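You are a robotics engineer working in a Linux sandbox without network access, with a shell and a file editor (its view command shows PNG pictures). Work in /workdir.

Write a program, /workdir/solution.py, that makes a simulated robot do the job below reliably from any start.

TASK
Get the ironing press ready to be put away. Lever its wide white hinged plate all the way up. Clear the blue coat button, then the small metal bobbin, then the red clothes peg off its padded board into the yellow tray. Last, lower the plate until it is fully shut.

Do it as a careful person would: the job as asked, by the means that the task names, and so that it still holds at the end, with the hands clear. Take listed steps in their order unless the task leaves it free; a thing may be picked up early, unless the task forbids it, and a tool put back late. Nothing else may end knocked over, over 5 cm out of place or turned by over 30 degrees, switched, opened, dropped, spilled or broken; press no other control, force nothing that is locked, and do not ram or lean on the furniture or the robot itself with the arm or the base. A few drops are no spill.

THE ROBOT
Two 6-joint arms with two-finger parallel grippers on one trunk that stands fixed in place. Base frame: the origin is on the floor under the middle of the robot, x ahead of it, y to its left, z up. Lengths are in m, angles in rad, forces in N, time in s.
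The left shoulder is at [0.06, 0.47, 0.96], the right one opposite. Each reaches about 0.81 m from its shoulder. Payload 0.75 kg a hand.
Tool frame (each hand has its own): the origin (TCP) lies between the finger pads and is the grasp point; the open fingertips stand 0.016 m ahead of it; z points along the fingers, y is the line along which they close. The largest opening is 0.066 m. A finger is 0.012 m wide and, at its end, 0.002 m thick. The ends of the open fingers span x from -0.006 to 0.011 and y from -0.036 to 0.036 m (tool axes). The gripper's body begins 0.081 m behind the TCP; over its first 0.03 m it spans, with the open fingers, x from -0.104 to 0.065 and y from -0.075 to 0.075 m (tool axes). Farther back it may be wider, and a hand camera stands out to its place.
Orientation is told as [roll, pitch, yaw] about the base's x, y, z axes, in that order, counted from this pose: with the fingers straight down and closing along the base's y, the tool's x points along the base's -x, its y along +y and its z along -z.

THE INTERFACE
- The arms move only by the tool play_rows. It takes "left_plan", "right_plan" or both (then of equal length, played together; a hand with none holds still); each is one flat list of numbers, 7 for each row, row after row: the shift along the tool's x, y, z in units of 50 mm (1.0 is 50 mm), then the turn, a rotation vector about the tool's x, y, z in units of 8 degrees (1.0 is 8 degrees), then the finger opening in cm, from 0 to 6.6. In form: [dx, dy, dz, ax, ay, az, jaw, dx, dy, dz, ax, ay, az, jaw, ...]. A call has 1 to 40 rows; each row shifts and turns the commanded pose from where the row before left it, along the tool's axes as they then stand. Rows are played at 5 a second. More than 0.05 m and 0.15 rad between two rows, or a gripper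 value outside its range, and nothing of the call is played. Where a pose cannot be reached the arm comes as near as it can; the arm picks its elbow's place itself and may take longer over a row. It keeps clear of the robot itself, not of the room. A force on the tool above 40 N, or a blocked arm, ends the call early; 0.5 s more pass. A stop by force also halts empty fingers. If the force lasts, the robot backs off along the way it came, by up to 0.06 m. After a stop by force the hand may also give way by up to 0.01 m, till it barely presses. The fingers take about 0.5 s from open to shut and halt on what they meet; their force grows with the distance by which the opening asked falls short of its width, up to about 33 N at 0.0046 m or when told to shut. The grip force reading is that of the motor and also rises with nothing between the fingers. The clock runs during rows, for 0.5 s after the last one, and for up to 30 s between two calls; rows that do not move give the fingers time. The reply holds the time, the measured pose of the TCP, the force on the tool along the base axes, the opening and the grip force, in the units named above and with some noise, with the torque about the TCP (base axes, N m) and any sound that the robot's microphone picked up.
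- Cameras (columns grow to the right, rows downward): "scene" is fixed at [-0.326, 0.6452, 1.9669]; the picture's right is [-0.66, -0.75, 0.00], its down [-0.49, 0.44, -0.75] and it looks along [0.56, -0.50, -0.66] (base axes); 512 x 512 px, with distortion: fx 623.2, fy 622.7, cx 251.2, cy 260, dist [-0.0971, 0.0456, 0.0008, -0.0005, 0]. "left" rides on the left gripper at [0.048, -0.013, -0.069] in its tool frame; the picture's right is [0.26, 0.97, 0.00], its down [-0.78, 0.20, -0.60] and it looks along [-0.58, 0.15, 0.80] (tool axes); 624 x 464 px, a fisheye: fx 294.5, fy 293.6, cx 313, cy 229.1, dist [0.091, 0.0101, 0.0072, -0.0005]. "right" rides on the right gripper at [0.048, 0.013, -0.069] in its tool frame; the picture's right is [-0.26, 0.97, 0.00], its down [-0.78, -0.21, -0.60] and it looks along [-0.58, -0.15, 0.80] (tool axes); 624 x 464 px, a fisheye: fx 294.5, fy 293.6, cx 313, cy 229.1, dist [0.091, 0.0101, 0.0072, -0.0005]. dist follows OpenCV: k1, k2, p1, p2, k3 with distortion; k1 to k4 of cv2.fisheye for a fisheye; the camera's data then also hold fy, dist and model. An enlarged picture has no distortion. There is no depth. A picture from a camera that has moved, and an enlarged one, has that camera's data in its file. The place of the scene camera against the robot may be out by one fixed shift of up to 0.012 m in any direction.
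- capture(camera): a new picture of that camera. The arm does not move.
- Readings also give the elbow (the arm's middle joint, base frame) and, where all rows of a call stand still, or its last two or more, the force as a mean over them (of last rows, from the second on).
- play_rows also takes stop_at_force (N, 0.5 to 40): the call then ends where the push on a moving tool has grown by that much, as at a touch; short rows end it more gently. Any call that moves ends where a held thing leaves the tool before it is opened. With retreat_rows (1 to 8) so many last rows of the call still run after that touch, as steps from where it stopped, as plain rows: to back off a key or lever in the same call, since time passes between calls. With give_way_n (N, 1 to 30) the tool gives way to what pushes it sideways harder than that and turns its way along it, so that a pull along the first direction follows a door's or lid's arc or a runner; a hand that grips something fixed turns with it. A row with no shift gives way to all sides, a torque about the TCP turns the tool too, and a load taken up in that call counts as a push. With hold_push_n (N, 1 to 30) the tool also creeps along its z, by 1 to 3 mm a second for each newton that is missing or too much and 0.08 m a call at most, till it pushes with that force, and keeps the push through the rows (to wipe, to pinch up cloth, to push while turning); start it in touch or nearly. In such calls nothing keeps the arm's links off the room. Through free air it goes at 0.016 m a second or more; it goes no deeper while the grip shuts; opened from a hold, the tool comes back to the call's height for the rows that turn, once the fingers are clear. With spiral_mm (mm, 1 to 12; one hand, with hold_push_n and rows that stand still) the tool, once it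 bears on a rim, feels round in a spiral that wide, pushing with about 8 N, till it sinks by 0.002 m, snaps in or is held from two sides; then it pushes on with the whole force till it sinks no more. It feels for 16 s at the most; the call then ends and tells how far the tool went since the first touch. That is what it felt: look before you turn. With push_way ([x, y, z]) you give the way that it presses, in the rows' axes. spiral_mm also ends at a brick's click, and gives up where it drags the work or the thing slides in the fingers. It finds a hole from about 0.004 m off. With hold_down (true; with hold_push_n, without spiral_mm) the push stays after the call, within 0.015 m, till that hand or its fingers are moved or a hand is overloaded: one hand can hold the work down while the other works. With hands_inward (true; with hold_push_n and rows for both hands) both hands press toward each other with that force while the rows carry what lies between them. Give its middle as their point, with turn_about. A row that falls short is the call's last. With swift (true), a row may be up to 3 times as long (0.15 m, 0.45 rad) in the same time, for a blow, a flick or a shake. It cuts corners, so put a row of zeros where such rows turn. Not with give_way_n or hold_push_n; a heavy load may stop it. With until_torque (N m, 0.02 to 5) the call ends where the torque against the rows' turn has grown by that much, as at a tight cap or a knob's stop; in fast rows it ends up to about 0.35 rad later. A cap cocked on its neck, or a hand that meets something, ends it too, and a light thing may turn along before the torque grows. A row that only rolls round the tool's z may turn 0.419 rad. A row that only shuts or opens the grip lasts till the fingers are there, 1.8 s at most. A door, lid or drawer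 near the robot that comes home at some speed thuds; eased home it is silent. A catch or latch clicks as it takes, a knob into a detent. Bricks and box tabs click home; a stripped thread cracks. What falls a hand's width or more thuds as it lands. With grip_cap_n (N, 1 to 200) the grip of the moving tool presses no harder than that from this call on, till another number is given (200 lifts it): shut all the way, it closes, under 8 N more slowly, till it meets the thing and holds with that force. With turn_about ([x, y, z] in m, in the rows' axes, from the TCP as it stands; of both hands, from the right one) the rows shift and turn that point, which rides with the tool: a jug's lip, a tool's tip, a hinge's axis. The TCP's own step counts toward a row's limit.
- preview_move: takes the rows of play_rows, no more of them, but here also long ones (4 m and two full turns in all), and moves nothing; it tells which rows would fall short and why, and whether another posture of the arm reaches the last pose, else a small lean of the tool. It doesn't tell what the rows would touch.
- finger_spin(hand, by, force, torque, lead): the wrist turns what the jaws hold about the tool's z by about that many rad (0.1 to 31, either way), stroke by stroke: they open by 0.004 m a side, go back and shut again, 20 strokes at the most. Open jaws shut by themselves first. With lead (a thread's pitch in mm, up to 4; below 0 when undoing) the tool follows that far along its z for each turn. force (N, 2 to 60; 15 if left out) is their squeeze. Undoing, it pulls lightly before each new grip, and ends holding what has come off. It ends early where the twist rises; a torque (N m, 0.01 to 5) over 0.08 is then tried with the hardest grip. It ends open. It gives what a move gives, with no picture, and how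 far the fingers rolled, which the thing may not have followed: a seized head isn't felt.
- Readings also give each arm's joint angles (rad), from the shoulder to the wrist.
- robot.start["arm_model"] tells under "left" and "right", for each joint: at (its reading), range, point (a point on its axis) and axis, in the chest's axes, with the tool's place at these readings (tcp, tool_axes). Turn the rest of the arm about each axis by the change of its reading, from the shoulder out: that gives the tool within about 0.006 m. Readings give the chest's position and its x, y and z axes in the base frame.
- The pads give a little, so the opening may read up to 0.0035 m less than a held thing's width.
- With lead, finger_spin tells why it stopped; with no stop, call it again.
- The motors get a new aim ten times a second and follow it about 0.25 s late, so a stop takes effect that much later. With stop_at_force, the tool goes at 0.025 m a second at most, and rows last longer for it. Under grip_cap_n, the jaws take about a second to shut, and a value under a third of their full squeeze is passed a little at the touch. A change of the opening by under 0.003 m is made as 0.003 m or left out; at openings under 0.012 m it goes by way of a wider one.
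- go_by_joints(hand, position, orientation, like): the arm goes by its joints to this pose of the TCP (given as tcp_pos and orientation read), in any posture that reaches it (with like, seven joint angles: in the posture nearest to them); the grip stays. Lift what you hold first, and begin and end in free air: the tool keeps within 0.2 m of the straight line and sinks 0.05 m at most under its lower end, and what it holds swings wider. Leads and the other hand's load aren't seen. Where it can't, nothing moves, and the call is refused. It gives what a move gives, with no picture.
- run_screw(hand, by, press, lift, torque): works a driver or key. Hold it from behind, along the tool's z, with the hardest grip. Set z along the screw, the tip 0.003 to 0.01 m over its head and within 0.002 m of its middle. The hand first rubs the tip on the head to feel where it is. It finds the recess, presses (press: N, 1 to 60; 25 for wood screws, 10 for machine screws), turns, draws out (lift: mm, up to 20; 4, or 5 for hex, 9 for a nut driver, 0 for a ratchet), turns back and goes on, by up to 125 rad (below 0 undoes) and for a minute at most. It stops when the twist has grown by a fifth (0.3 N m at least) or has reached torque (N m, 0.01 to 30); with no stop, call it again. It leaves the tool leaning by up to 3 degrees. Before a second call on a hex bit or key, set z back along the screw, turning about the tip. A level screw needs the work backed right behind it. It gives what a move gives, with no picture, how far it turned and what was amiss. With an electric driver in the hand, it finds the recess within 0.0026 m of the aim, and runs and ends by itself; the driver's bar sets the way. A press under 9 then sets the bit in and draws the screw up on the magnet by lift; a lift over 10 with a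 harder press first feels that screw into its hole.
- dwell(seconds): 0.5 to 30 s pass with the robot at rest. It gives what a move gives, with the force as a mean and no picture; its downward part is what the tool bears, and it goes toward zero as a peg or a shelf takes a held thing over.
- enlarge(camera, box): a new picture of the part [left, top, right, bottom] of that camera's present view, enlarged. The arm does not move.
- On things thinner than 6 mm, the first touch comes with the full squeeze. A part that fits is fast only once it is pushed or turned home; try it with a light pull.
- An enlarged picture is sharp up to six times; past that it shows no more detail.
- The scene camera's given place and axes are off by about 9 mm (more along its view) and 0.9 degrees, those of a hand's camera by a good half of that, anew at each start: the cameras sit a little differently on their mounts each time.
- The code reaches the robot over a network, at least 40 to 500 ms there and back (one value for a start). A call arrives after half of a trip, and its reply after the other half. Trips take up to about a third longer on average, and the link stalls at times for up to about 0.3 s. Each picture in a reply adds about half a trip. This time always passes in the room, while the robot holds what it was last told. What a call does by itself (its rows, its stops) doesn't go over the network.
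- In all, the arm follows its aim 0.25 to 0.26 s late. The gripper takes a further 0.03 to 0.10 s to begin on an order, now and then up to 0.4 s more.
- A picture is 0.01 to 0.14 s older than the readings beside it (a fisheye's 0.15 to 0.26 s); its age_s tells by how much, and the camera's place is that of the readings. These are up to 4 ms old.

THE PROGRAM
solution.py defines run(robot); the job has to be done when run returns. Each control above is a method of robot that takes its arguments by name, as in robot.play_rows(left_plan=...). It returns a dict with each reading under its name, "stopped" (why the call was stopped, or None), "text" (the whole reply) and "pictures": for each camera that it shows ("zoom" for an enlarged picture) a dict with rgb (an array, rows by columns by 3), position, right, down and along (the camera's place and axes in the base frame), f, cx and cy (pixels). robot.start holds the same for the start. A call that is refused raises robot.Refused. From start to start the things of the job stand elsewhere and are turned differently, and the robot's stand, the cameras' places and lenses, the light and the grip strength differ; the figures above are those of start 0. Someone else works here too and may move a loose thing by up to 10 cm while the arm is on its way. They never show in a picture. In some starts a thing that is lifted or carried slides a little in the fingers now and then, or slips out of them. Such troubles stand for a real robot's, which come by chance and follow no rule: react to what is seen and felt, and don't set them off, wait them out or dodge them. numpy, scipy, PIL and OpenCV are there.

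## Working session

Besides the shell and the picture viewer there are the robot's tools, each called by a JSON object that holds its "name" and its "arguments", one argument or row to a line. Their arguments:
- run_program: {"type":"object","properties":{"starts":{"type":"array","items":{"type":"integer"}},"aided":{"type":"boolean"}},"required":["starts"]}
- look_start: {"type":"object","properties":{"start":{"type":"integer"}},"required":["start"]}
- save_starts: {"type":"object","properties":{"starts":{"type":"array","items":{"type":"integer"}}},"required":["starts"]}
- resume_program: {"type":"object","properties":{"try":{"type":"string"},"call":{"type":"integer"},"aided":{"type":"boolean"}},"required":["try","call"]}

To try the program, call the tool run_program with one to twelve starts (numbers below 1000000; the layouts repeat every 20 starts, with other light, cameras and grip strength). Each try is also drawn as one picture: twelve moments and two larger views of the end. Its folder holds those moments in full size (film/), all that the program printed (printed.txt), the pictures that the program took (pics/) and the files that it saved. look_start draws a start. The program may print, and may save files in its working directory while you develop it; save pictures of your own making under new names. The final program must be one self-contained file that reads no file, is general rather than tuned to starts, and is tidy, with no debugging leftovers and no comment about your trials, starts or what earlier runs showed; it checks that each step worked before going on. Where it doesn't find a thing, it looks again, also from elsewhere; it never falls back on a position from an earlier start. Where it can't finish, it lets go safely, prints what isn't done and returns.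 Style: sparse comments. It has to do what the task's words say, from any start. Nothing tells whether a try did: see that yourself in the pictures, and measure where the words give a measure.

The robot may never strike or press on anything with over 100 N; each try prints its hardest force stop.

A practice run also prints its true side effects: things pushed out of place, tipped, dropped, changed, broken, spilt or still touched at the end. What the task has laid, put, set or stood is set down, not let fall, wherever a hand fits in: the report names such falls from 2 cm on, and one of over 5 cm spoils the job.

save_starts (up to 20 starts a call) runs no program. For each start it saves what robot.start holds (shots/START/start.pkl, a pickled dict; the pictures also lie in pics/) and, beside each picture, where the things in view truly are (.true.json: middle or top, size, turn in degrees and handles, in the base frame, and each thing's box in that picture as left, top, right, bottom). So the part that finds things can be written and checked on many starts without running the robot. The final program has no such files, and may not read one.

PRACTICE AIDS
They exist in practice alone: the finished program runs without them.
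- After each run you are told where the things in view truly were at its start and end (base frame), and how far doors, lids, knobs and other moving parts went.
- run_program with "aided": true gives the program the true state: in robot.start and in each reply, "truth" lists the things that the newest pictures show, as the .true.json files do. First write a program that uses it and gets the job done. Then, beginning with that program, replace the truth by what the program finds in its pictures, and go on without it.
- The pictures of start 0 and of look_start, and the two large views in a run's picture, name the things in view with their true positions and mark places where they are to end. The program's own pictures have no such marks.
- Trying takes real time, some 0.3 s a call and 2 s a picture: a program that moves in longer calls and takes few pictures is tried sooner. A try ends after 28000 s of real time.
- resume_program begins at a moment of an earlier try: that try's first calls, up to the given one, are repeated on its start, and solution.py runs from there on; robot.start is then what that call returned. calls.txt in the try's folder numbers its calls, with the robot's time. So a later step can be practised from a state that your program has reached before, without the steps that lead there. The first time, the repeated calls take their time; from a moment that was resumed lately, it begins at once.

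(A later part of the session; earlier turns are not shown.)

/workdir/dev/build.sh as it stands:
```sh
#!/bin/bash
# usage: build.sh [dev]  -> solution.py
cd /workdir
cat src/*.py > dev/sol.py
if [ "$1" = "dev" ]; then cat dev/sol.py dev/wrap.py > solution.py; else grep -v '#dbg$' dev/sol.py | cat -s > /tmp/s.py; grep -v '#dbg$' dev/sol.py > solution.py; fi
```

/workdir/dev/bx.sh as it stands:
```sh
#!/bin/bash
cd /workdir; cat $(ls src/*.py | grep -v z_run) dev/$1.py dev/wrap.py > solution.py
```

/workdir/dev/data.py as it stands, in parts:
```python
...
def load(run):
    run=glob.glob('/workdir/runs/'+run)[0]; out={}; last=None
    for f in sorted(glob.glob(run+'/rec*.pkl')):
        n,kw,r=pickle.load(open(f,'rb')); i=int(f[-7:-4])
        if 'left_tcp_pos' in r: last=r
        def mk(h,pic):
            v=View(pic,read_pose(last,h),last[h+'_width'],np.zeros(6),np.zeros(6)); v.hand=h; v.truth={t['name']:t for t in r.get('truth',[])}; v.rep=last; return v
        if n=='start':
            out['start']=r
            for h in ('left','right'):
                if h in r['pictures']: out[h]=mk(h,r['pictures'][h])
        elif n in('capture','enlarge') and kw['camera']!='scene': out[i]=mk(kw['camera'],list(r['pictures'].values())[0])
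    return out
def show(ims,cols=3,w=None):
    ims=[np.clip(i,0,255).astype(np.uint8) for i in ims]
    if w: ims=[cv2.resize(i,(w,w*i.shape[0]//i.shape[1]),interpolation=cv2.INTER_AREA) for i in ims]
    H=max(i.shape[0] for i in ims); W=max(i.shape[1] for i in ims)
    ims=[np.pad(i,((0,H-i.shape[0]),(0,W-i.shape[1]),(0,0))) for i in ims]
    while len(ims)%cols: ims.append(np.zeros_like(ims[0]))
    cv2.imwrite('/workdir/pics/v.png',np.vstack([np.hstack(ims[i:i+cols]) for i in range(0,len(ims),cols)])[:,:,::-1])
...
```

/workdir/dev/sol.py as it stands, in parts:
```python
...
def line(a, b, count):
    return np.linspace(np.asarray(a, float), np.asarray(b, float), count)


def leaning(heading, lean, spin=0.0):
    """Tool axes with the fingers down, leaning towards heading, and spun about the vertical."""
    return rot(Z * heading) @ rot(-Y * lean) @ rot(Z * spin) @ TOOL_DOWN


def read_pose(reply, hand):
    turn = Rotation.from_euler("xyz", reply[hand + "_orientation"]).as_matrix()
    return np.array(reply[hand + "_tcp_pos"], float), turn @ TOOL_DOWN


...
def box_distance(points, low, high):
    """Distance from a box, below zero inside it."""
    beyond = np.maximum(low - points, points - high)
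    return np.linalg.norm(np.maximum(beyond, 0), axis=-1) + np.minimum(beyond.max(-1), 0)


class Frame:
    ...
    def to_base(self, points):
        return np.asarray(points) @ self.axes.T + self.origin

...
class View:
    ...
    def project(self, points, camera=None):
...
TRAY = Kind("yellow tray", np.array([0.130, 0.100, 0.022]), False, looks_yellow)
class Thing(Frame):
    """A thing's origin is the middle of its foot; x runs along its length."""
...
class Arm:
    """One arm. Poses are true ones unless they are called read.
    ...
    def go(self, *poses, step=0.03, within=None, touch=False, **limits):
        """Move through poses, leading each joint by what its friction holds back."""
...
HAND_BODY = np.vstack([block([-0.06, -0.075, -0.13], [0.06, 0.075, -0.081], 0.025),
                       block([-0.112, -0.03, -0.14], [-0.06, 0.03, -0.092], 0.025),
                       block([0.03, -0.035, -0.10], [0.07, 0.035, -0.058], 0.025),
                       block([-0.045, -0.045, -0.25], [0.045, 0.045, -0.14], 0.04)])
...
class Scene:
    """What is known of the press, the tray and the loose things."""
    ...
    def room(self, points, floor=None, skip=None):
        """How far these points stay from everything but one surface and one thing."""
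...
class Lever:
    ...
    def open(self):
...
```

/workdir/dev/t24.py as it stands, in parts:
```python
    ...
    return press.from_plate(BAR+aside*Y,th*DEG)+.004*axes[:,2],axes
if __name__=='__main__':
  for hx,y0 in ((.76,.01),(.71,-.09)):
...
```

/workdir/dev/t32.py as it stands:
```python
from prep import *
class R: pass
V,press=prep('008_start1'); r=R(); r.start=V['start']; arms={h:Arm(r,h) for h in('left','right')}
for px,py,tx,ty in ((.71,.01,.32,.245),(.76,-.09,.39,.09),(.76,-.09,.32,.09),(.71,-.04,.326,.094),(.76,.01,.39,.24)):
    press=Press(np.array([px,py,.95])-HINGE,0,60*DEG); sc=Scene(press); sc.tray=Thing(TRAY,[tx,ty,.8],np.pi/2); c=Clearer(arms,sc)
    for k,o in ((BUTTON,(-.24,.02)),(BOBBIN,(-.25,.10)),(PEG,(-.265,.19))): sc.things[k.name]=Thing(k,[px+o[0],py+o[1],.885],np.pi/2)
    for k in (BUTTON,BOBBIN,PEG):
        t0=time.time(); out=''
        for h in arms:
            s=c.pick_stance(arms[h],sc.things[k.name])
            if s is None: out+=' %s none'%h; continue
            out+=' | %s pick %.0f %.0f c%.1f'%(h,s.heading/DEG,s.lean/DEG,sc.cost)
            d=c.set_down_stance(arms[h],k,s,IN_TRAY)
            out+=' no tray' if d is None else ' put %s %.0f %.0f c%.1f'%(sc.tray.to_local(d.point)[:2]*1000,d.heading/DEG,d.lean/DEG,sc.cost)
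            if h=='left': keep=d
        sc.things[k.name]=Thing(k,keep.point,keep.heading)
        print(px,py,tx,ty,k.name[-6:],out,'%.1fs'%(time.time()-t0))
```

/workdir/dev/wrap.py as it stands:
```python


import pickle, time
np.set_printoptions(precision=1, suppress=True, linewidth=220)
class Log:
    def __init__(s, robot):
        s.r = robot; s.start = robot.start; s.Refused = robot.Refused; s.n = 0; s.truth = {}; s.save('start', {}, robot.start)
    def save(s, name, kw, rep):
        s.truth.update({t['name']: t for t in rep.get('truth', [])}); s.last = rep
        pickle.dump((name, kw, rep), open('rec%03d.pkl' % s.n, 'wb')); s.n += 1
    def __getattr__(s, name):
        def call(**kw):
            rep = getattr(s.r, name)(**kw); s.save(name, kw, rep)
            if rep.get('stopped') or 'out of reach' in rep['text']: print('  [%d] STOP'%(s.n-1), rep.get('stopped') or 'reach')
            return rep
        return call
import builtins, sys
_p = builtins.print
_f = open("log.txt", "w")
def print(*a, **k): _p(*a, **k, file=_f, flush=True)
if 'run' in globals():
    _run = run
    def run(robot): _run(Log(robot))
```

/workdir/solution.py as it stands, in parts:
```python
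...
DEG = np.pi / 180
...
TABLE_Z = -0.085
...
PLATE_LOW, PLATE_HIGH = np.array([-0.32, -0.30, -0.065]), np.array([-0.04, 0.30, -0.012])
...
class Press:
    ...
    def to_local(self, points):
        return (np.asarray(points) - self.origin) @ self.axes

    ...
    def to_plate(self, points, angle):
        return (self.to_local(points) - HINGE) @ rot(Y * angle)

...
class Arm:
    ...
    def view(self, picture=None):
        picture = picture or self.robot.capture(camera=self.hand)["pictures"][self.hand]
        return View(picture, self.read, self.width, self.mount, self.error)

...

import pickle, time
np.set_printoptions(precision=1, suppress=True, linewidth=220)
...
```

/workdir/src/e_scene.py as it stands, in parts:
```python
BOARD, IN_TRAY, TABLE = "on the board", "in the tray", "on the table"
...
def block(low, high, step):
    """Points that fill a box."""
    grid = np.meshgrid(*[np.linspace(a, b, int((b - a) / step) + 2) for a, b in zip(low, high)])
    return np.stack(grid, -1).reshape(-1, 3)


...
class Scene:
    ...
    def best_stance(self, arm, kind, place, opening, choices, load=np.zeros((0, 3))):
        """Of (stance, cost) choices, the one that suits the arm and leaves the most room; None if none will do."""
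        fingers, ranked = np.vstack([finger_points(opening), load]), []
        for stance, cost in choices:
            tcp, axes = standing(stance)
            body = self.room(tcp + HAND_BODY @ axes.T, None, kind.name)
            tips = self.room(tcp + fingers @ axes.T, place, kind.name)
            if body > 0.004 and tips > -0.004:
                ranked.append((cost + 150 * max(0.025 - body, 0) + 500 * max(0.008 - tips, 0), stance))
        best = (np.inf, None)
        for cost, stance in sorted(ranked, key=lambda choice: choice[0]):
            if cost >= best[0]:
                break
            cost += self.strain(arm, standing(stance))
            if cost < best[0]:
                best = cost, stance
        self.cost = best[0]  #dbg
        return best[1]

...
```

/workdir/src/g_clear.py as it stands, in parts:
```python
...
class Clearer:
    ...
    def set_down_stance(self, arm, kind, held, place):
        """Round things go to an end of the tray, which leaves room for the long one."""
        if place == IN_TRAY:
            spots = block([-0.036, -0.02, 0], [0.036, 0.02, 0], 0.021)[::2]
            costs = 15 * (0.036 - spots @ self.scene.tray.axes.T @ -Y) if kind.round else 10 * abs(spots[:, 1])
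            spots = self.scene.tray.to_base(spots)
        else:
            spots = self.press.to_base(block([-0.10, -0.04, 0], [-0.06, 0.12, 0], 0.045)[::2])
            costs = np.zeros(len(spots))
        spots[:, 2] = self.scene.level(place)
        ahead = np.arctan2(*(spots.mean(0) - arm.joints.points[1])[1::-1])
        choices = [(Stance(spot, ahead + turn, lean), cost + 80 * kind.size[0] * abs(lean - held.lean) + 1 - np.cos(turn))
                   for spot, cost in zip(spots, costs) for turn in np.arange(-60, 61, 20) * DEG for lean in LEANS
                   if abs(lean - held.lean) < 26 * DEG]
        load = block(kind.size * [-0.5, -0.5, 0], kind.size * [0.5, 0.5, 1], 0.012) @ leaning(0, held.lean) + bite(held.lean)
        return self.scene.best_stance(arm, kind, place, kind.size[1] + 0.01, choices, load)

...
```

```bash
cd /workdir
python3 - <<'E'
p='src/g_clear.py'; s=open(p).read()
a=s.index('''        """Round things go to an end'''); b=s.index("        else:\n            spots = self.press")
s=s[:a]+'''        """Round things go to the tray's far corners, which leaves the near side to the long one."""
        if place == IN_TRAY:
            spots = block([-0.034, -0.018, 0], [0.034, 0.018, 0], 0.0181)[::2]
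            away = spots @ self.scene.tray.axes.T @ self.press.axes[:, 0]
            costs = 3 - 50 * abs(spots[:, 0]) - 50 * away if kind.round else 1 + 20 * away
            spots = self.scene.tray.to_base(spots)
'''+s[b:]
s=s.replace("kind.size[1] + 0.01, choices, load)","kind.size[1] + 0.004, choices, load)")
open(p,'w').write(s)
p='src/e_scene.py'; s=open(p).read()
s=s.replace("500 * max(0.008 - tips, 0)","400 * max(0.006 - tips, 0)").replace("tips > -0.004","tips > -0.003")
open(p,'w').write(s)
E
cd dev; python3 t32.py | cut -c1-90; cd ..; bash dev/build.sh dev
```

```text
0.71 0.01 0.32 0.245 button  | left pick -47 20 c0.3 put [-34. -18.] -41 15 c1.5 | right p
0.71 0.01 0.32 0.245 bobbin  | left pick -42 15 c0.1 put [ 17. -18.] -21 15 c1.5 | right p
0.71 0.01 0.32 0.245 es peg  | left pick 270 0 c0.8 put [-17.  18.] -81 5 c2.8 right none 
0.76 -0.09 0.39 0.09 button  | left pick -50 45 c3.7 put [-17. -18.] -9 20 c2.4 | right pi
0.76 -0.09 0.39 0.09 bobbin  | left pick -46 30 c0.6 put [ 17. -18.] -9 20 c2.0 | right pi
0.76 -0.09 0.39 0.09 es peg  | left pick 270 10 c0.9 put [-34.  18.] -9 10 c2.6 right none
0.76 -0.09 0.32 0.09 button  | left pick -50 45 c3.7 put [-34. -18.] -56 20 c1.2 | right p
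0.76 -0.09 0.32 0.09 bobbin  | left pick -46 30 c0.6 put [ 17. -18.] -56 20 c1.6 | right p
0.76 -0.09 0.32 0.09 es peg  | left pick 270 10 c0.9 put [-0. 18.] -116 10 c1.3 right none
0.71 -0.04 0.326 0.094 button  | left pick -50 25 c0.5 put [-34. -18.] -35 25 c1.3 | right
0.71 -0.04 0.326 0.094 bobbin  | left pick -46 15 c0.1 put [ 17. -18.] -15 15 c1.6 | right
0.71 -0.04 0.326 0.094 es peg  | left pick 270 0 c0.8 put [-17.  18.] -75 0 c2.9 right non
0.76 0.01 0.39 0.24 button  | left pick -44 25 c0.5 put [-17. -18.] -15 20 c1.7 | right pi
0.76 0.01 0.39 0.24 bobbin  | left pick -39 15 c0.1 put [ 17. -18.] -15 15 c1.7 | right pi
0.76 0.01 0.39 0.24 es peg  | left pick 270 0 c0.9 put [-17.  18.] -75 0 c3.1 right none 0
```

{"name": "run_program", "arguments": {
  "starts": [1],
  "aided": true
}}

```text
start 1: the program crashed; ended at 268 s after 142 calls; force stops 4, the hardest at 40 N; side effects: none; picture: runs/015_start1/film.png
truly, at the start (base frame, m): ironing press plate middle [0.54, -0.04, 0.998], turned to 25.0 degrees (shut 0.0, open 60.0); coat button middle [0.47, -0.02, 0.887], turned 90.0 degrees; battery tray middle [0.326, 0.094, 0.811], turned -91.0 degrees; empty bobbin middle [0.46, 0.06, 0.891], turned 90.0 degrees; clothes peg middle [0.445, 0.15, 0.89], turned 90.0 degrees; sewing machine stitch dial middle [0.498, 0.53, 1.0], turned to 0.0 degrees (shut 0.0, open 180.0); red thread spool middle [0.59, 0.53, 1.106], turned 90.0 degrees; sewing machine handwheel middle [0.57, 0.468, 1.02], turned to 0.0 degrees (shut 0.0, open 360.0); sewing machine run switch middle [0.497, 0.53, 0.905], turned to -0.0 degrees (shut 0.0, open 50.0); bobbin winder spindle middle [0.58, 0.65, 1.083], turned to 0.0 degrees (shut 0.0, open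 360.0); sewing machine winder switch middle [0.57, 0.71, 1.093], turned to -0.0 degrees (shut 0.0, open 50.0); sewing machine middle [0.545, 0.71, 0.97], turned -90.0 degrees
truly, at the end (base frame, m): ironing press plate middle [0.597, -0.04, 1.085], turned to 59.5 degrees (shut 0.0, open 60.0); coat button middle [0.36, 0.116, 0.806], turned 124.0 degrees; battery tray middle [0.327, 0.101, 0.811], turned -91.0 degrees; empty bobbin middle [0.55, 0.093, 0.891], turned 93.0 degrees; clothes peg middle [0.446, 0.15, 0.89], turned 90.0 degrees; ironing press heat dial middle [0.428, 0.09, 0.834], turned to 0.0 degrees (shut 0.0, open 180.0); ironing press middle [0.57, -0.04, 0.875], turned -90.0 degrees; ironing press heating shoe middle [0.569, -0.04, 1.075], turned to 1.3 degrees (shut -2.0, open 2.0); right sewing drawer middle [0.456, 0.0, 0.684], slid to 0.0 (shut 0.0, open 0.32); sewing machine handwheel middle [0.57, 0.468, 1.02], turned to 0.0 degrees (shut 0.0, open 360.0); sewing machine run switch middle [0.497, 0.53, 0.905], turned to -0.0 degrees (shut 0.0, open 50.0); sewing machine stitch dial middle [0.498, 0.53, 1.0], turned to 0.0 degrees (shut 0.0, open 180.0)
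truly, parts that move: ironing press plate turns from 0 (shut) to 60 (open) degrees: 25 at the start, 24.6 to 60 on the way, 59.5 at the end; sewing machine stitch dial turns from 0 (shut) to 180 (open) degrees: 0 at the start, 0 to 0 on the way, 0 at the end; sewing machine handwheel turns from 0 (shut) to 360 (open) degrees: 0 at the start, 0 to 0 on the way, 0 at the end; sewing machine run switch turns from 0 (shut) to 50 (open) degrees: -0 at the start, -0 to -0 on the way, -0 at the end; bobbin winder spindle turns from 0 (shut) to 360 (open) degrees: 0 at the start, 0 to 0 on the way, 0 at the end; sewing machine winder switch turns from 0 (shut) to 50 (open) degrees: -0 at the start, -0 to -0 on the way, -0 at the end; ironing press heat dial turns from 0 (shut) to 180 (open) degrees: 0 at the start, 0 to 0 on the way, 0 at the end; ironing press heating shoe turns from -2 (shut) to 2 (open) degrees: 0.7 at the start, -2.1 to 1.4 on the way, 1.3 at the end
Traceback (most recent call last):
  File "solution.py", line 1304, in run
    def run(robot): _run(Log(robot))
                    ~~~~^^^^^^^^^^^^
  File "solution.py", line 1278, in run
    clearer.stow(kind)
    ~~~~~~~~~~~~^^^^^^
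  File "solution.py", line 1251, in stow
    raise Trouble("the %s could not be moved" % kind.name)
<run_path>.Trouble: the metal bobbin could not be moved
```

```bash
cd /workdir; cut -c1-170 runs/015_start1/log.txt | head -150
```

```text
press [518.3 -30.7 879.2] 1.791372315861609 25.80000000000004
   pre-grasp calibration True (np.int64(42), np.float64(1.071433514119281)) [-4.1  4.6  4.7  0.9 -0.   0.6]
grip -0.19 held 24.2 true 24.7 F [ 3  4 -1] w 0.0179 1.21
grip -0.19 held 24.5 true 24.6 F [ 3  4 -1] w 0.0139 1.25
   look: expected 25.8 seen 26.1 true 24.6 score 1.47
   shift [-2.5 67.7 11.2] give 9.99999999999994e-05
goal 26.1 push 12.0 aside 0.0 sw -0.17 [ 2 -2  6] [  2   3  -3 -20   3 -15]  held 26.1 true 24.6 F [ 4 24  1] w 0.0137 1.26
goal 29.1 push 12.0 aside 1.6 sw -0.09 [  0 -24   7] [  2   3  -3 -26   5 -20]  held 28.2 true 26.7 F [ 0 19 -5] w 0.0139 1.26
goal 31.2 push 13.4 aside 1.3 sw -0.04 [ -3 -26   4] [  2   3  -2 -30   7 -24]  held 30.7 true 29.2 F [-2 17 -8] w 0.0139 1.27
goal 33.7 push 14.1 aside 0.2 sw 0.03 [ -7 -24   0] [  1   3  -2 -30  14 -33]  held 33.5 true 32.1 F [-2 20 -6] w 0.0138 1.27
goal 36.5 push 14.3 aside 0.4 sw 0.10 [-11 -25   3] [  1   3  -2 -34  22 -41]  held 36.6 true 35.1 F [ 0 23 -3] w 0.0137 1.27
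goal 39.6 push 14.3 aside 1.7 sw 0.18 [-15 -20   1] [  1   3  -1 -37  30 -47]  held 39.5 true 38.1 F [-4 15 -6] w 0.0135 1.27
goal 42.5 push 14.3 aside 0.0 sw 0.26 [-19 -20   5] [  1   3  -1 -44  38 -52]  held 42.6 true 41.2 F [-3 20 -3] w 0.0134 1.28
goal 45.6 push 14.3 aside 0.1 sw 0.34 [-23 -16   4] [  1   3  -1 -46  43 -57]  held 45.7 true 44.4 F [ 0 23 -1] w 0.0134 1.28
goal 48.7 push 14.1 aside 1.2 sw 0.42 [-26  -9   2] [  2   3   0 -48  47 -66]  held 48.7 true 47.4 F [-4 14 -4] w 0.0133 1.28
goal 51.7 push 14.1 aside 0.0 sw 0.51 [-34 -10   6] [  2   3   0 -53  49 -78]  held 51.7 true 50.4 F [-1 18 -2] w 0.0129 1.29
goal 54.7 push 14.1 aside 0.0 sw 0.60 [-39  -9  12] [  4   3   0 -54  53 -85]  held 54.7 true 53.4 F [-1 19  0] w 0.0127 1.30
goal 57.7 push 14.1 aside 0.0 sw 0.69 [-44  -4  12] [  5   3   1 -53  55 -89]  held 57.6 true 56.2 F [-2 18  0] w 0.0125 1.31
goal 60.6 push 14.2 aside 0.0 sw 0.80 [-51  -1  15] [  7   3   1 -51  59 -94]  held 60.6 true 59.0 F [ 0 17  2] w 0.0123 1.33
goal 62.1 push 14.2 aside 0.0 sw 0.87 [-26  -3  20] [  8   3   1 -53  60 -99]  held 61.8 true 60.0 F [-13   9  -3] w 0.0122 1.35
goal 63.3 push 14.7 aside 0.0 sw 0.94 [-32  -1  25] [   9    3    2  -52   58 -100]  held 62.9 true 60.0 F [-16   6  -5] w 0.012 1.37
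goal 64.4 push 15.3 aside 0.0 sw 1.02 [-38   0  30] [ 10   4   1 -52  52 -93]  held 63.7 true 60.0 F [-21   0  -7] w 0.0114 1.40
goal 65.2 push 16.4 aside 0.0 sw 1.10 [-41   8  22] [ 12   6   2 -51  27 -67]  held 64.7 true 60.0 F [-27   3  -5] w 0.0112 1.42
  [37] STOP stopped in row 3 (right hand): the force on the tool passed its limit at 40 N (the readings are from after the stop); the commanded pose is now the measured o
goal 66.2 push 17.1 aside 0.0 sw 1.20 [1 1 3] [ 13   8   3 -32  22 -55]  held 64.5 true 60.0 F [-13  -6  -2] w 0.0111 1.43
relaxed held 64.3 true 60.0 F [-19  -8  -9] w 0.0111 1.43
left held 59.3 true 59.2 F [14 10  3] w 0.0501 1.71
   look: expected 60.0 seen 58.2 true 59.2 score 1.65
   view (-0.26, 0.22, 0.16) (np.int64(49), np.float64(1.1368459152388506)) [ 1.7 -0.9  2.   0.2 -0.  -0.3]
      tray [-202.1  134.8  -85. ] 90.0 deg score 0.74 seen 1.00
      blue coat button [-58.   19.8   0. ] 0.69 on the board yaw 0 true [-59.  20.   2.]
      metal bobbin [-68.4 100.7   0. ] 0.55 on the board yaw 0 true [-69. 100.   6.]
      red clothes peg [-84.2 189.2   0. ] 0.47 on the board yaw 90 true [-84. 190.   5.]
blue coat button left -50.40254877056598 25.0 0.45379987554562184
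   hover (np.int64(28), np.float64(1.234304274161828)) [ 2.5  1.4  0.4 -0.6  0.3  0.4] [0.82, 0.81, 0.82, 0.11, 1.12, -0.03]
      blue coat button [-59.1  16.3   0. ] 0.83 on the board yaw 0 true [-59.  20.   2.]
      touch 0.009 [ 0.7 -2.1  1.7] tip 1.7 [ 3.6 -4.3 18.8]
      blue coat button [-60.6  16.9   0. ] 0.79 on the board yaw 0 true [-59.  20.   2.]
   landed: along -3.2 across 0.3 miss [ 0.3 -2.2  0. ]
      touch 0.009 [ 1.9 -0.9  0.1] tip -0.0 [ 16.6 -16.5  12.3]
      blue coat button [-60.6  16.9   0. ] 0.79 on the board yaw 0 true [-59.  20.   2.]
   landed: along -1.3 across -1.6 miss [2.1 0.  0. ]
   width 0.0205
   lifted 0.0205
   set down in the tray [-185.2  100.2  -83. ] -35.94302119682434 25.0 1.3740617801378132
      tray [-188.5  123.8  -85. ] 88.8 deg score 0.46 seen 0.71
      tray [-188.2  133.8  -85. ] 90.0 deg score 0.58 seen 0.94
   set down in the tray [-169.6  150.3  -83. ] -14.527497122360844 20.0 2.069821061657559
      tray [-189.9  134.4  -85. ] 90.0 deg score 0.49 seen 0.70
      tray [-189.9  134.9  -85. ] 90.0 deg score 0.64 seen 1.00
      touch 0.009 [ 4.1 -3.1  1.5] tip 1.4 [ 1.2 -3.  18.2]
   down True 0.0205 [0.93, 0.45, 1.83, -0.32, 0.6, 1.01]
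   yellow 1.00 of 48
   view (-0.26, 0.22, 0.16) (np.int64(48), np.float64(0.46248788804576446)) [-0.7 -1.4  0.1  0.  -0.   0.1]
      tray [-201.4  143.   -85. ] 90.0 deg score 0.72 seen 1.00
      blue coat button [-168.5  156.   -83. ] 0.69 in the tray yaw 0 true [-170.  156.  -79.]
      metal bobbin [-68.9 101.7   0. ] 0.63 on the board yaw 0 true [-69. 100.   6.]
      red clothes peg [-83.2 189.7   0. ] 0.45 on the board yaw 90 true [-84. 190.   5.]
   view (-0.26, 0.22, 0.16) (np.int64(48), np.float64(0.355338783269756)) [-0.1 -0.2  0.  -0.   0.  -0.1]
      tray [-200.2  141.7  -85. ] -90.0 deg score 0.72 seen 1.00
      blue coat button [-168.2  156.2  -83. ] 0.67 in the tray yaw 0 true [-170.  156.  -79.]
      metal bobbin [-69.4 101.7   0. ] 0.59 on the board yaw 0 true [-69. 100.   6.]
      red clothes peg [-83.2 189.7   0. ] 0.45 on the board yaw 90 true [-84. 190.   5.]
metal bobbin left -46.162582021732916 14.999999999999998 0.10472873378583403
   hover (np.int64(33), np.float64(0.8016126498138071)) [-0.7 -0.4  1.  -0.3  0.3  0.2] [0.75, 0.61, 1.07, 0.11, 1.21, -0.03]
      metal bobbin None None true [ 20. 133.   6.]
   view (-0.26, 0.22, 0.16) (np.int64(47), np.float64(0.3975894611568925)) [ 0.1 -1.1  0.1 -0.   0.  -0.1]
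      tray [-201.9  143.   -85. ] 90.0 deg score 0.72 seen 1.00
      blue coat button [-169.  156.  -83.] 0.68 in the tray yaw 0 true [-170.  156.  -79.]
      metal bobbin [ 20.1 133.4   0. ] 0.70 on the board yaw 0 true [ 20. 133.   6.]
      red clothes peg [-85.7 189.7   0. ] 0.47 on the board yaw -89 true [-84. 190.   5.]
metal bobbin left -7.74873152366753 45.0 4.577682344874218
   hover (np.int64(23), np.float64(0.44559820074742523)) [ 0.  -0.2  1.   0.3  0.1 -0.1] [0.75, 0.54, 1.39, -0.65, 0.66, 1.12]
      metal bobbin [ 22.  130.4   0. ] 0.58 on the board yaw 0 true [ 20. 133.   6.]
      touch 0.009 [ 3.3 -0.6  1.4] tip 1.5 [ 5.6 -5.6  9.3]
      metal bobbin None None true [ 20. 133.   6.]
   view (-0.26, 0.22, 0.16) (np.int64(42), np.float64(0.459681715412361)) [ 0.4 -1.   0.  -0.2  0.2 -0.1]
      tray [-201.9  143.   -85. ] 90.0 deg score 0.72 seen 1.00
      blue coat button [-168.4  156.5  -83. ] 0.67 in the tray yaw 0 true [-170.  156.  -79.]
      metal bobbin [ 19.1 133.9   0. ] 0.70 on the board yaw 0 true [ 20. 133.   6.]
      red clothes peg [-83.7 189.7   0. ] 0.47 on the board yaw 90 true [-84. 190.   5.]
metal bobbin left -7.7694916928822195 40.0 4.559158578631191
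  [98] STOP stopped in row 14 (left hand): the force on the tool passed its limit at 40 N (the readings are from after the stop); the commanded pose is now the measured o
   view (-0.26, 0.22, 0.16) (np.int64(41), np.float64(0.33093780114467136)) [-0.2 -0.7  0.  -0.1 -0.  -0.1]
      tray [-201.4  143.   -85. ] 90.0 deg score 0.70 seen 0.99
      blue coat button [-168.5  156.   -83. ] 0.67 in the tray yaw 0 true [-170.  156.  -79.]
      metal bobbin [ 19.1 133.9   0. ] 0.70 on the board yaw 0 true [ 20. 133.   6.]
      red clothes peg [-81.7 189.4   0. ] 0.46 on the board yaw 90 true [-84. 190.   5.]
metal bobbin left -7.7694916928822195 40.0 4.559158578631191
  [102] STOP stopped in row 14 (left hand): the force on the tool passed its limit at 40 N (the readings are from after the stop); the commanded pose is now the measured 
   view (-0.26, 0.22, 0.16) (np.int64(45), np.float64(0.4469030948779838)) [-0.3 -0.5 -0.  -0.1 -0.  -0.1]
      tray [-200.1  143.   -85. ] -88.9 deg score 0.71 seen 0.99
      blue coat button [-168.7  156.   -83. ] 0.66 in the tray yaw 0 true [-170.  156.  -79.]
      metal bobbin [ 19.6 133.9   0. ] 0.70 on the board yaw 0 true [ 20. 133.   6.]
      red clothes peg [-82.9 189.4   0. ] 0.46 on the board yaw -88 true [-84. 190.   5.]
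metal bobbin left 7.259807429760378 40.0 4.5616309870416
  [106] STOP stopped in row 16 (left hand): the force on the tool passed its limit at 40 N (the readings are from after the stop); the commanded pose is now the measured 
   view (-0.26, 0.22, 0.16) (np.int64(48), np.float64(0.36567190029333163)) [-0.1 -0.2  0.1 -0.  -0.  -0. ]
      tray [-201.4  141.8  -85. ] 90.0 deg score 0.71 seen 1.00
      blue coat button [-168.5  155.7  -83. ] 0.68 in the tray yaw 0 true [-170.  156.  -79.]
      metal bobbin [ 20.1 133.9   0. ] 0.68 on the board yaw 0 true [ 20. 133.   6.]
      red clothes peg [-81.4 189.1   0. ] 0.47 on the board yaw 90 true [-84. 190.   5.]
metal bobbin left 22.28906788926598 45.0 4.599829453506327
   hover (np.int64(16), np.float64(0.7074838797015796)) [0. 0. 0. 0. 0. 0.] [0.85, 0.75, 1.01, -0.74, 1.17, 1.51]
      metal bobbin [ 19.  129.4   0. ] 0.61 on the board yaw 0 true [ 20. 133.   6.]
      touch 0.009 [ 3.3  0.7 -0.1] tip -0.0 [ 14.  -17.7  15.6]
      metal bobbin None None true [ 20. 133.   6.]
   view (-0.26, 0.22, 0.16) (np.int64(43), np.float64(0.5763230386366605)) [-1.   1.   0.4  0.2 -0.2  0.1]
      tray [-201.9  141.8  -85. ] 90.0 deg score 0.70 seen 0.99
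      blue coat button [-168.5  155.7  -83. ] 0.68 in the tray yaw 0 true [-170.  156.  -79.]
      metal bobbin [ 21.1 132.9   0. ] 0.69 on the board yaw 0 true [ 20. 133.   6.]
      red clothes peg [-81.4 189.1   0. ] 0.47 on the board yaw 90 true [-84. 190.   5.]
metal bobbin left 22.271952830920682 45.0 4.599034356309013
   hover (np.int64(18), np.float64(0.5862909897890741)) [0. 0. 0. 0. 0. 0.] [0.85, 0.77, 0.97, -0.73, 1.18, 1.52]
      metal bobbin [ 18.6 131.5   0. ] 0.62 on the board yaw 0 true [ 20. 133.   6.]
      touch 0.009 [ 2.9  1.4 -0.1] tip -0.1 [ 11.  -13.5  14.7]
      metal bobbin None None true [ 20. 133.   6.]
   view (-0.26, 0.22, 0.16) (np.int64(48), np.float64(0.2646534231001448)) [ 0.1 -0.8  0.1 -0.1  0.1 -0.1]
      tray [-200.7  141.7  -85. ] -88.9 deg score 0.71 seen 0.99
      blue coat button [-168.7  155.2  -83. ] 0.69 in the tray yaw 0 true [-170.  156.  -79.]
      metal bobbin [ 20.6 133.4   0. ] 0.71 on the board yaw 0 true [ 20. 133.   6.]
      red clothes peg [-82.2 189.6   0. ] 0.47 on the board yaw -89 true [-84. 190.   5.]
metal bobbin left 22.28050035574817 45.0 4.599432342458197
   hover (np.int64(21), np.float64(0.6246680509328615)) [ 0.5 -0.2  0.5  0.3 -0.3 -0. ] [0.85, 0.76, 0.99, -0.73, 1.18, 1.52]
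      metal bobbin [ 20.5 130.9   0. ] 0.61 on the board yaw 0 true [ 20. 133.   6.]
      touch 0.009 [ 1.1 -1.   0.7] tip 0.7 [ 4.6 -7.1 12.2]
      metal bobbin None None true [ 20. 133.   6.]
```

```bash
cd /workdir; grep -n "capture" runs/015_start1/calls.txt | awk '{printf "%s ", $1}'; sed -n 95,100p runs/015_start1/calls.txt | cut -c1-200; cd dev; python3 - <<'E'
from data import *
for k in (12,13,14,15,16,17,18,19):
    n,kw,r=pickle.load(open('/workdir/runs/015_start1/rec%03d.pkl'%k,'rb')); print(k,n,kw.get('grip_cap_n'),r.get('right_width'),r.get('right_gripper_force'))
V=load('015_start1'); print([k for k in V])
E
```

```text
2:2 4:4 6:6 19:19 43:43 46:46 48:48 52:52 58:58 63:63 65:65 67:67 69:69 73:73 79:79 81:81 83:83 86:86 88:88 93:93 97:97 101:101 105:105 109:109 111:111 117:117 121:121 123:123 128:128 132:132 134:134 140:140 95 171.7 s play_rows
96 174.4 s play_rows
97 174.8 s capture
98 179.5 s play_rows
99 181.6 s play_rows
100 184.2 s play_rows
12 play_rows 15 0.0179 13.4
13 play_rows None 0.0449 0.0
14 play_rows None 0.0449 0.2
15 play_rows None 0.0449 0.0
16 play_rows 15 0.0139 13.8
17 play_rows 15 0.0139 13.2
18 play_rows 26 0.0138 32.7
19 capture None None None
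['start', 'left', 'right', 2, 4, 6, 19, 43, 46, 48, 52, 58, 63, 65, 67, 69, 73, 79, 81, 83, 86, 88, 93, 97, 101, 105, 109, 111, 117, 121, 123, 128, 132, 134, 140]
```

```bash
cd /workdir/dev; python3 - <<'E'
from data import *
V=load('015_start1')
show([V[k].rgb for k in (43,52,67,69,73,93)],3,520)
E
```

```text
(no output)
```

View /workdir/pics/v.png

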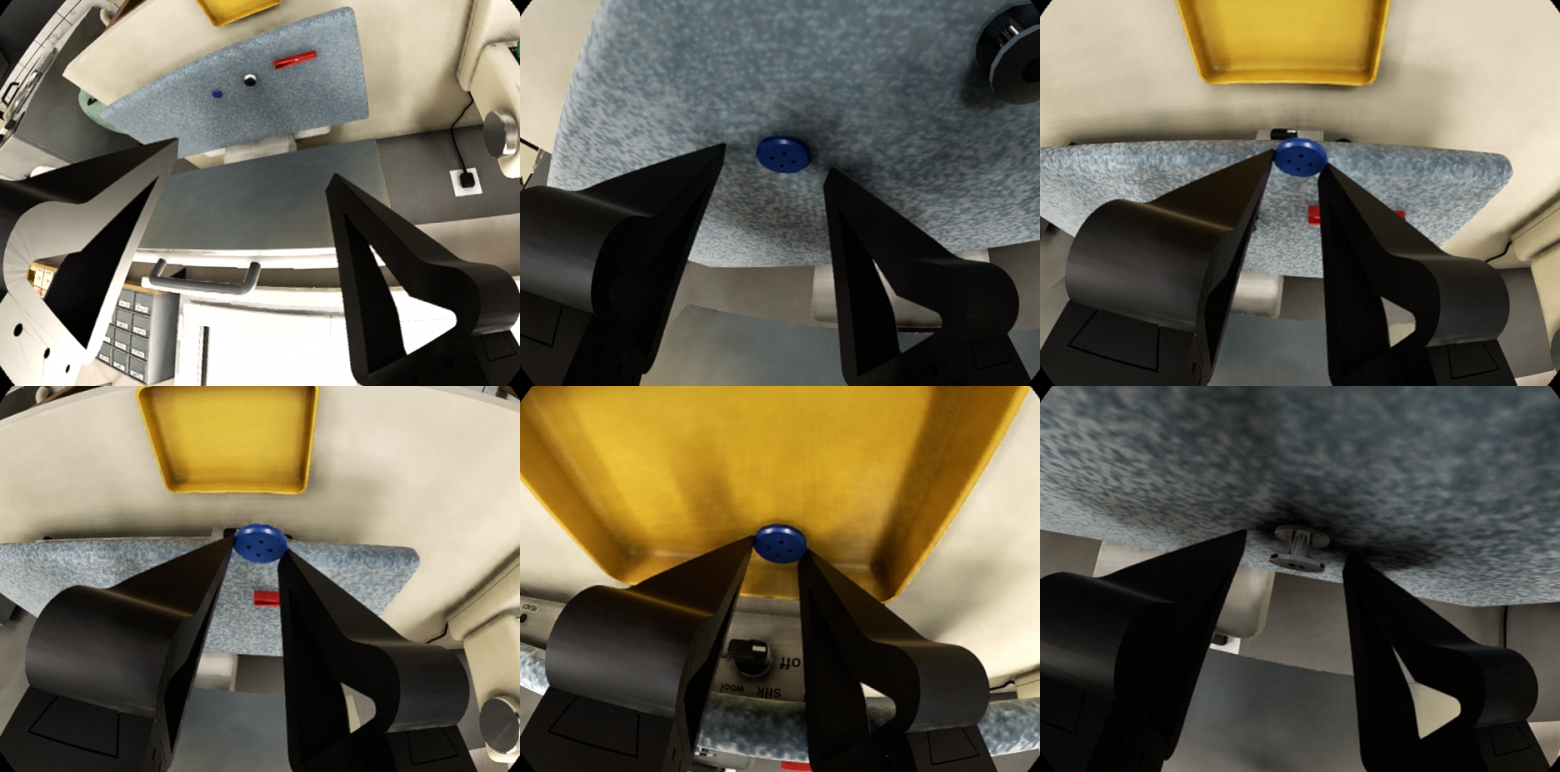

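```bash
cd /workdir/dev; cat > replay.py <<'E'
"""replay.py RUN: re-run the run's own solution.py on its recorded replies; cache every locate call and the arm/press state."""
import sys, glob, pickle, os, builtins, copy, numpy as np
def replay(run):
    fn='/workdir/dev/rp_%s.pkl'%run
    if os.path.exists(fn): return pickle.load(open(fn,'rb'))
    d='/workdir/runs/'+run; recs=[pickle.load(open(f,'rb')) for f in sorted(glob.glob(d+'/rec*.pkl'))]
    src=open(d+'/solution.py').read().split('import pickle, time')[0]; g={'print':lambda *a,**k:None,'__name__':'m'}; exec(src,g)
    out=dict(views={},state={},finds=[])
    class R:
        Refused=RuntimeError
        def __init__(s): s.start=recs[0][2]; s.n=0; s.truth={t['name']:t for t in s.start.get('truth',[])}
        def __getattr__(s,name):
            def call(**kw):
                out['state'][s.n]={a.hand:dict(bias=a.bias.copy(),pose=a.pose,angles=a.angles,mount=a.mount,error=a.error) for a in arms}
                s.n+=1; n,k,r=recs[s.n]; assert n==name,(s.n,n,name); s.truth.update({t['name']:t for t in r.get('truth',[])}); return r
            return call
    r=R(); arms=[]; A=g['Arm']; init=A.__init__; view=A.view; views={}; loc=g['locate']; S=g['Scene']; si=S.__init__; scenes=[]
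    def i2(s,*a): init(s,*a); arms.append(s)
    def v2(s,picture=None):
        v=view(s,picture); v.n=r.n if picture is None else s.hand; v.hand=s.hand; v.truth=dict(r.truth); views[v.n]=v; return v
    def s2(s,*a): si(s,*a); scenes.append(s)
    def l2(v,kind,centre,reach,surface):
        t=loc(v,kind,centre,reach,surface); out['finds'].append((v.n,kind.name,centre,reach,t and (t.origin,t.yaw,t.score))); return t
    A.__init__=i2; A.view=v2; g['locate']=l2; S.__init__=s2
    try: g['run'](r)
    except Exception as e: print('replay ended',r.n,repr(e)[:100])
    out['views']={k:dict(hand=v.hand,pose=v.pose,opening=v.opening,mount=v.mount,error=v.error,truth=v.truth) for k,v in views.items()}
    if scenes: out['press']=(scenes[0].press.origin,scenes[0].press.yaw)
    pickle.dump(out,open(fn,'wb')); return out
def views(run):
    from data import load, Press, DEG
    o=replay(run); V=load(run)
    for k,c in o['views'].items():
        if k in V: V[k].mount,V[k].error,V[k].truth=c['mount'],c['error'],c['truth']
    return V,Press(*o['press'],60*DEG),o
E
cat > t33.py <<'E'
from data import *
from replay import views
V,press,o=views('015_start1')
sc=Scene(press); sc.tray=Thing(TRAY,press.to_base([-.2,.14,TABLE_Z]),np.pi/2)
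for k in (87,90,92,98,102,106,110,116):
    n,kw,r=pickle.load(open('/workdir/runs/015_start1/rec%03d.pkl'%k,'rb'))
    if n!='play_rows': continue
    s=o['state'][k]['left']; tcp,axes=s['pose']; P=tcp+HAND_BODY@axes.T
    d=box_distance(press.to_plate(P,press.angle),PLATE_LOW,PLATE_HIGH)
    print(k,len(kw['left_plan'])//7,press.to_local(tcp)*1000,'z axis',axes[:,2]*10,'plate %.0f at'%(d.min()*1000),HAND_BODY[d.argmin()]*1000,'room %.0f'%(sc.room(P)*1000),r['left_contact_force'],r['left_ft_torque'],np.round(s['angles'],2).tolist())
    if r['stopped']: print(r['stopped'])
E
python3 t33.py
```

```text
replay ended 142 Trouble('the metal bobbin could not be moved')
87 15 [ 11.6 139.3  48.7] z axis [ 7.  -0.9 -7.1] plate 0 at [-112.   30.  -92.] room 0 [-12.2, 9.0, -1.3] [0.39, 0.12, 0.25] [0.75, 0.54, 1.39, -0.65, 0.66, 1.12]
90 2 [ 17.9 132.9  26.2] z axis [ 7.1 -1.  -7. ] plate 7 at [-112.   30.  -92.] room 7 [3.6, -3.2, 5.5] [0.24, 0.25, 0.28] [0.76, 0.6, 1.39, -0.72, 0.61, 1.19]
92 5 [ 20.2 131.9  16.7] z axis [ 7.2 -1.  -6.9] plate 12 at [-112.   30.  -92.] room 6 [5.6, -5.6, 9.3] [0.4, 0.15, 0.27] [0.76, 0.62, 1.39, -0.76, 0.59, 1.23]
98 14 [  1.3 126.6  48.2] z axis [ 6.3 -1.  -7.7] plate -1 at [-112.   30.  -92.] room -1 [3.5, -7.0, 1.5] [-0.45, -0.79, 0.21] [0.77, 0.56, 1.32, -0.47, 0.74, 1.01]
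stopped in row 14 (left hand): the force on the tool passed its limit at 40 N (the readings are from after the stop); the commanded pose is now the measured one
102 14 [  1.2 126.6  54.4] z axis [ 6.4 -1.  -7.6] plate -3 at [-112.   30.  -92.] room -3 [9.6, -10.0, 2.5] [0.0, -0.04, 0.19] [0.77, 0.55, 1.33, -0.49, 0.73, 1.0]
stopped in row 14 (left hand): the force on the tool passed its limit at 40 N (the readings are from after the stop); the commanded pose is now the measured one
106 16 [  4.2 126.7  52.7] z axis [ 6.4  0.7 -7.7] plate -4 at [-112.  -30.  -92.] room -4 [5.3, -9.6, 1.1] [-0.3, -0.69, 0.1] [0.81, 0.64, 1.18, -0.59, 0.95, 1.29]
stopped in row 16 (left hand): the force on the tool passed its limit at 40 N (the readings are from after the stop); the commanded pose is now the measured one
110 19 [ 12.8 132.7  53.8] z axis [ 6.6  2.6 -7. ] plate -6 at [-112.  -30.  -92.] room -6 [-18.6, 20.2, -2.3] [0.22, -0.05, 0.07] [0.85, 0.75, 1.01, -0.74, 1.17, 1.51]
116 5 [ 16.6 127.9  16.5] z axis [ 6.7  2.6 -6.9] plate 11 at [-112.  -30.  -92.] room 6 [14.0, -17.7, 15.6] [0.58, 0.24, 0.36] [0.85, 0.81, 1.03, -0.79, 1.12, 1.57]
```

```bash
cd /workdir/dev; cat > t34.py <<'E'
from data import *
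from replay import views
V,press,o=views('015_start1')
v=V[19]; tcp,axes=o['state'][19]['right']['pose']
im=cv2.resize(v.rgb.astype(np.uint8),None,fx=4,fy=4,interpolation=cv2.INTER_CUBIC)
im2=im.copy()
def box(lo,hi,col):
    c=np.array([[x,y,z] for x in(lo[0],hi[0]) for y in(lo[1],hi[1]) for z in(lo[2],hi[2])])
    for i in range(8):
        for j in (1,2,4):
            if i&j==0:
                u=v.project(tcp+line(c[i],c[i|j],8)@axes.T)*4+1.5; cv2.polylines(im2,[u.astype(np.int32)],False,col,1,cv2.LINE_AA)
box([-0.06,-0.075,-0.13],[0.06,0.075,-0.081],(255,0,0)); box([-0.112,-0.03,-0.14],[-0.06,0.03,-0.092],(0,255,0)); box([0.03,-0.035,-0.10],[0.07,0.035,-0.058],(0,0,255)); box([-0.045,-0.045,-0.25],[0.045,0.045,-0.14],(255,0,255))
c=(v.project(tcp-.11*axes[:,2])*4).astype(int); print(c)
crop=lambda i:i[max(c[1]-380,0):c[1]+380,max(c[0]-380,0):c[0]+380]
show([crop(im),crop(im2)],2)
E
python3 t34.py
```

```text
[340 900]
```

View /workdir/pics/v.png

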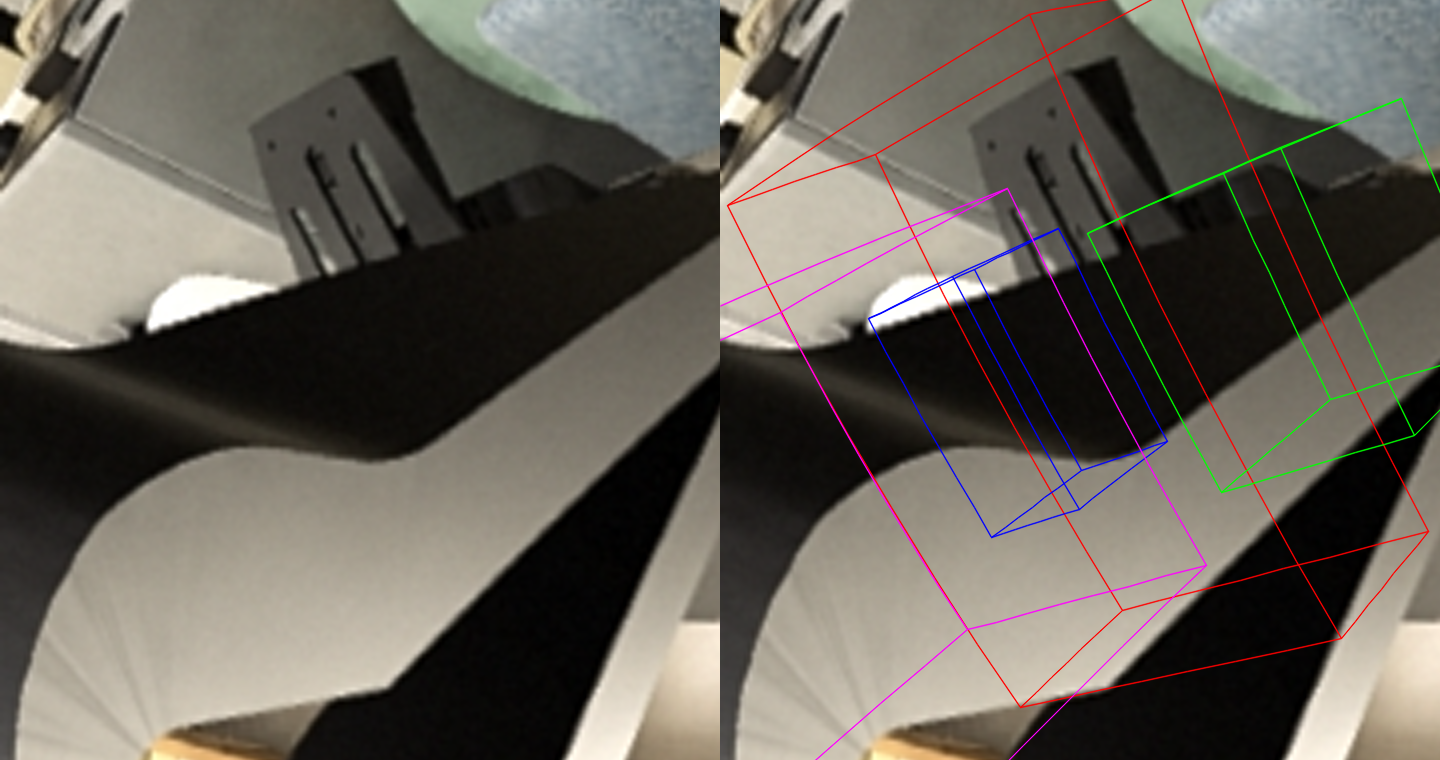

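```bash
cd /workdir; cat > dev/x2.py <<'E'
def run(robot):
    left, right = Arm(robot, "left"), Arm(robot, "right")
    left.go((np.array([0.28, 0.12, 1.22]), leaning(-90 * DEG, 60 * DEG)))
    for pose in (leaning(0, 0), leaning(90 * DEG, 0)):
        right.go((np.array([0.28, -0.22, 1.15]), pose))
        left.view()
E
bash dev/bx.sh x2
```

```text
(no output)
```

{"name": "run_program", "arguments": {
  "starts": [1],
  "aided": true
}}

```text
start 1: the program ran to its end; ended at 13 s after 5 calls; force stops 0; side effects: none; picture: runs/016_start1/film.png
truly, at the start (base frame, m): ironing press plate middle [0.54, -0.04, 0.998], turned to 25.0 degrees (shut 0.0, open 60.0); coat button middle [0.47, -0.02, 0.887], turned 90.0 degrees; battery tray middle [0.326, 0.094, 0.811], turned -91.0 degrees; empty bobbin middle [0.46, 0.06, 0.891], turned 90.0 degrees; clothes peg middle [0.445, 0.15, 0.89], turned 90.0 degrees; sewing machine stitch dial middle [0.498, 0.53, 1.0], turned to 0.0 degrees (shut 0.0, open 180.0); red thread spool middle [0.59, 0.53, 1.106], turned 90.0 degrees; sewing machine handwheel middle [0.57, 0.468, 1.02], turned to 0.0 degrees (shut 0.0, open 360.0); sewing machine run switch middle [0.497, 0.53, 0.905], turned to -0.0 degrees (shut 0.0, open 50.0); bobbin winder spindle middle [0.58, 0.65, 1.083], turned to 0.0 degrees (shut 0.0, open 360.0); sewing machine winder switch middle [0.57, 0.71, 1.093], turned to -0.0 degrees (shut 0.0, open 50.0); sewing machine middle [0.545, 0.71, 0.97], turned -90.0 degrees
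truly, at the end (base frame, m): ironing press plate middle [0.54, -0.04, 0.998], turned to 25.0 degrees (shut 0.0, open 60.0); coat button middle [0.47, -0.02, 0.887], turned 90.0 degrees; battery tray middle [0.326, 0.094, 0.811], turned -91.0 degrees; empty bobbin middle [0.46, 0.06, 0.891], turned 90.0 degrees; clothes peg middle [0.445, 0.15, 0.89], turned 90.0 degrees; ironing press heating shoe middle [0.522, -0.04, 0.973], turned to 0.7 degrees (shut -2.0, open 2.0); ironing press heat dial middle [0.427, 0.09, 0.834], turned to 0.0 degrees (shut 0.0, open 180.0)
truly, parts that move: ironing press plate turns from 0 (shut) to 60 (open) degrees: 25 at the start, 25 to 25 on the way, 25 at the end; sewing machine stitch dial turns from 0 (shut) to 180 (open) degrees: 0 at the start, 0 to 0 on the way, 0 at the end; sewing machine handwheel turns from 0 (shut) to 360 (open) degrees: 0 at the start, 0 to 0 on the way, 0 at the end; sewing machine run switch turns from 0 (shut) to 50 (open) degrees: -0 at the start, -0 to -0 on the way, -0 at the end; bobbin winder spindle turns from 0 (shut) to 360 (open) degrees: 0 at the start, 0 to 0 on the way, 0 at the end; sewing machine winder switch turns from 0 (shut) to 50 (open) degrees: -0 at the start, -0 to -0 on the way, -0 at the end; ironing press heating shoe turns from -2 (shut) to 2 (open) degrees: 0.7 at the start, 0.7 to 0.7 on the way, 0.7 at the end; ironing press heat dial turns from 0 (shut) to 180 (open) degrees: 0 at the start, 0 to 0 on the way, 0 at the end
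```

```bash
cd /workdir/dev; cat > t34.py <<'E'
from data import *
V=load('016_start1'); ims=[]
for k in (3,5):
    v=V[k]; tcp,axes=read_pose(v.rep,'right'); S=3
    im=cv2.resize((255*(v.rgb/255)**.6).astype(np.uint8),None,fx=S,fy=S,interpolation=cv2.INTER_CUBIC)
    def box(lo,hi,col):
        c=np.array([[x,y,z] for x in(lo[0],hi[0]) for y in(lo[1],hi[1]) for z in(lo[2],hi[2])])
        for i in range(8):
            for j in (1,2,4):
                if i&j==0:
                    u=v.project(tcp+line(c[i],c[i|j],8)@axes.T)*S+1; cv2.polylines(im,[u.astype(np.int32)],False,col,1,cv2.LINE_AA)
    box([-0.02,-0.075,-0.11],[0.02,0.075,-0.081],(255,0,0)); box([-0.112,-0.021,-0.14],[-0.06,0.021,-0.092],(0,255,0));  box([-0.03,-0.03,-0.23],[0.03,0.03,-0.14],(255,0,255))
    c=(v.project(tcp-.11*axes[:,2])*S).astype(int); print(c)
    ims.append(im[max(c[1]-400,0):c[1]+400,max(c[0]-330,0):c[0]+330])
show(ims,2)
E
python3 t34.py
```

```text
[822 702]
[826 702]
```

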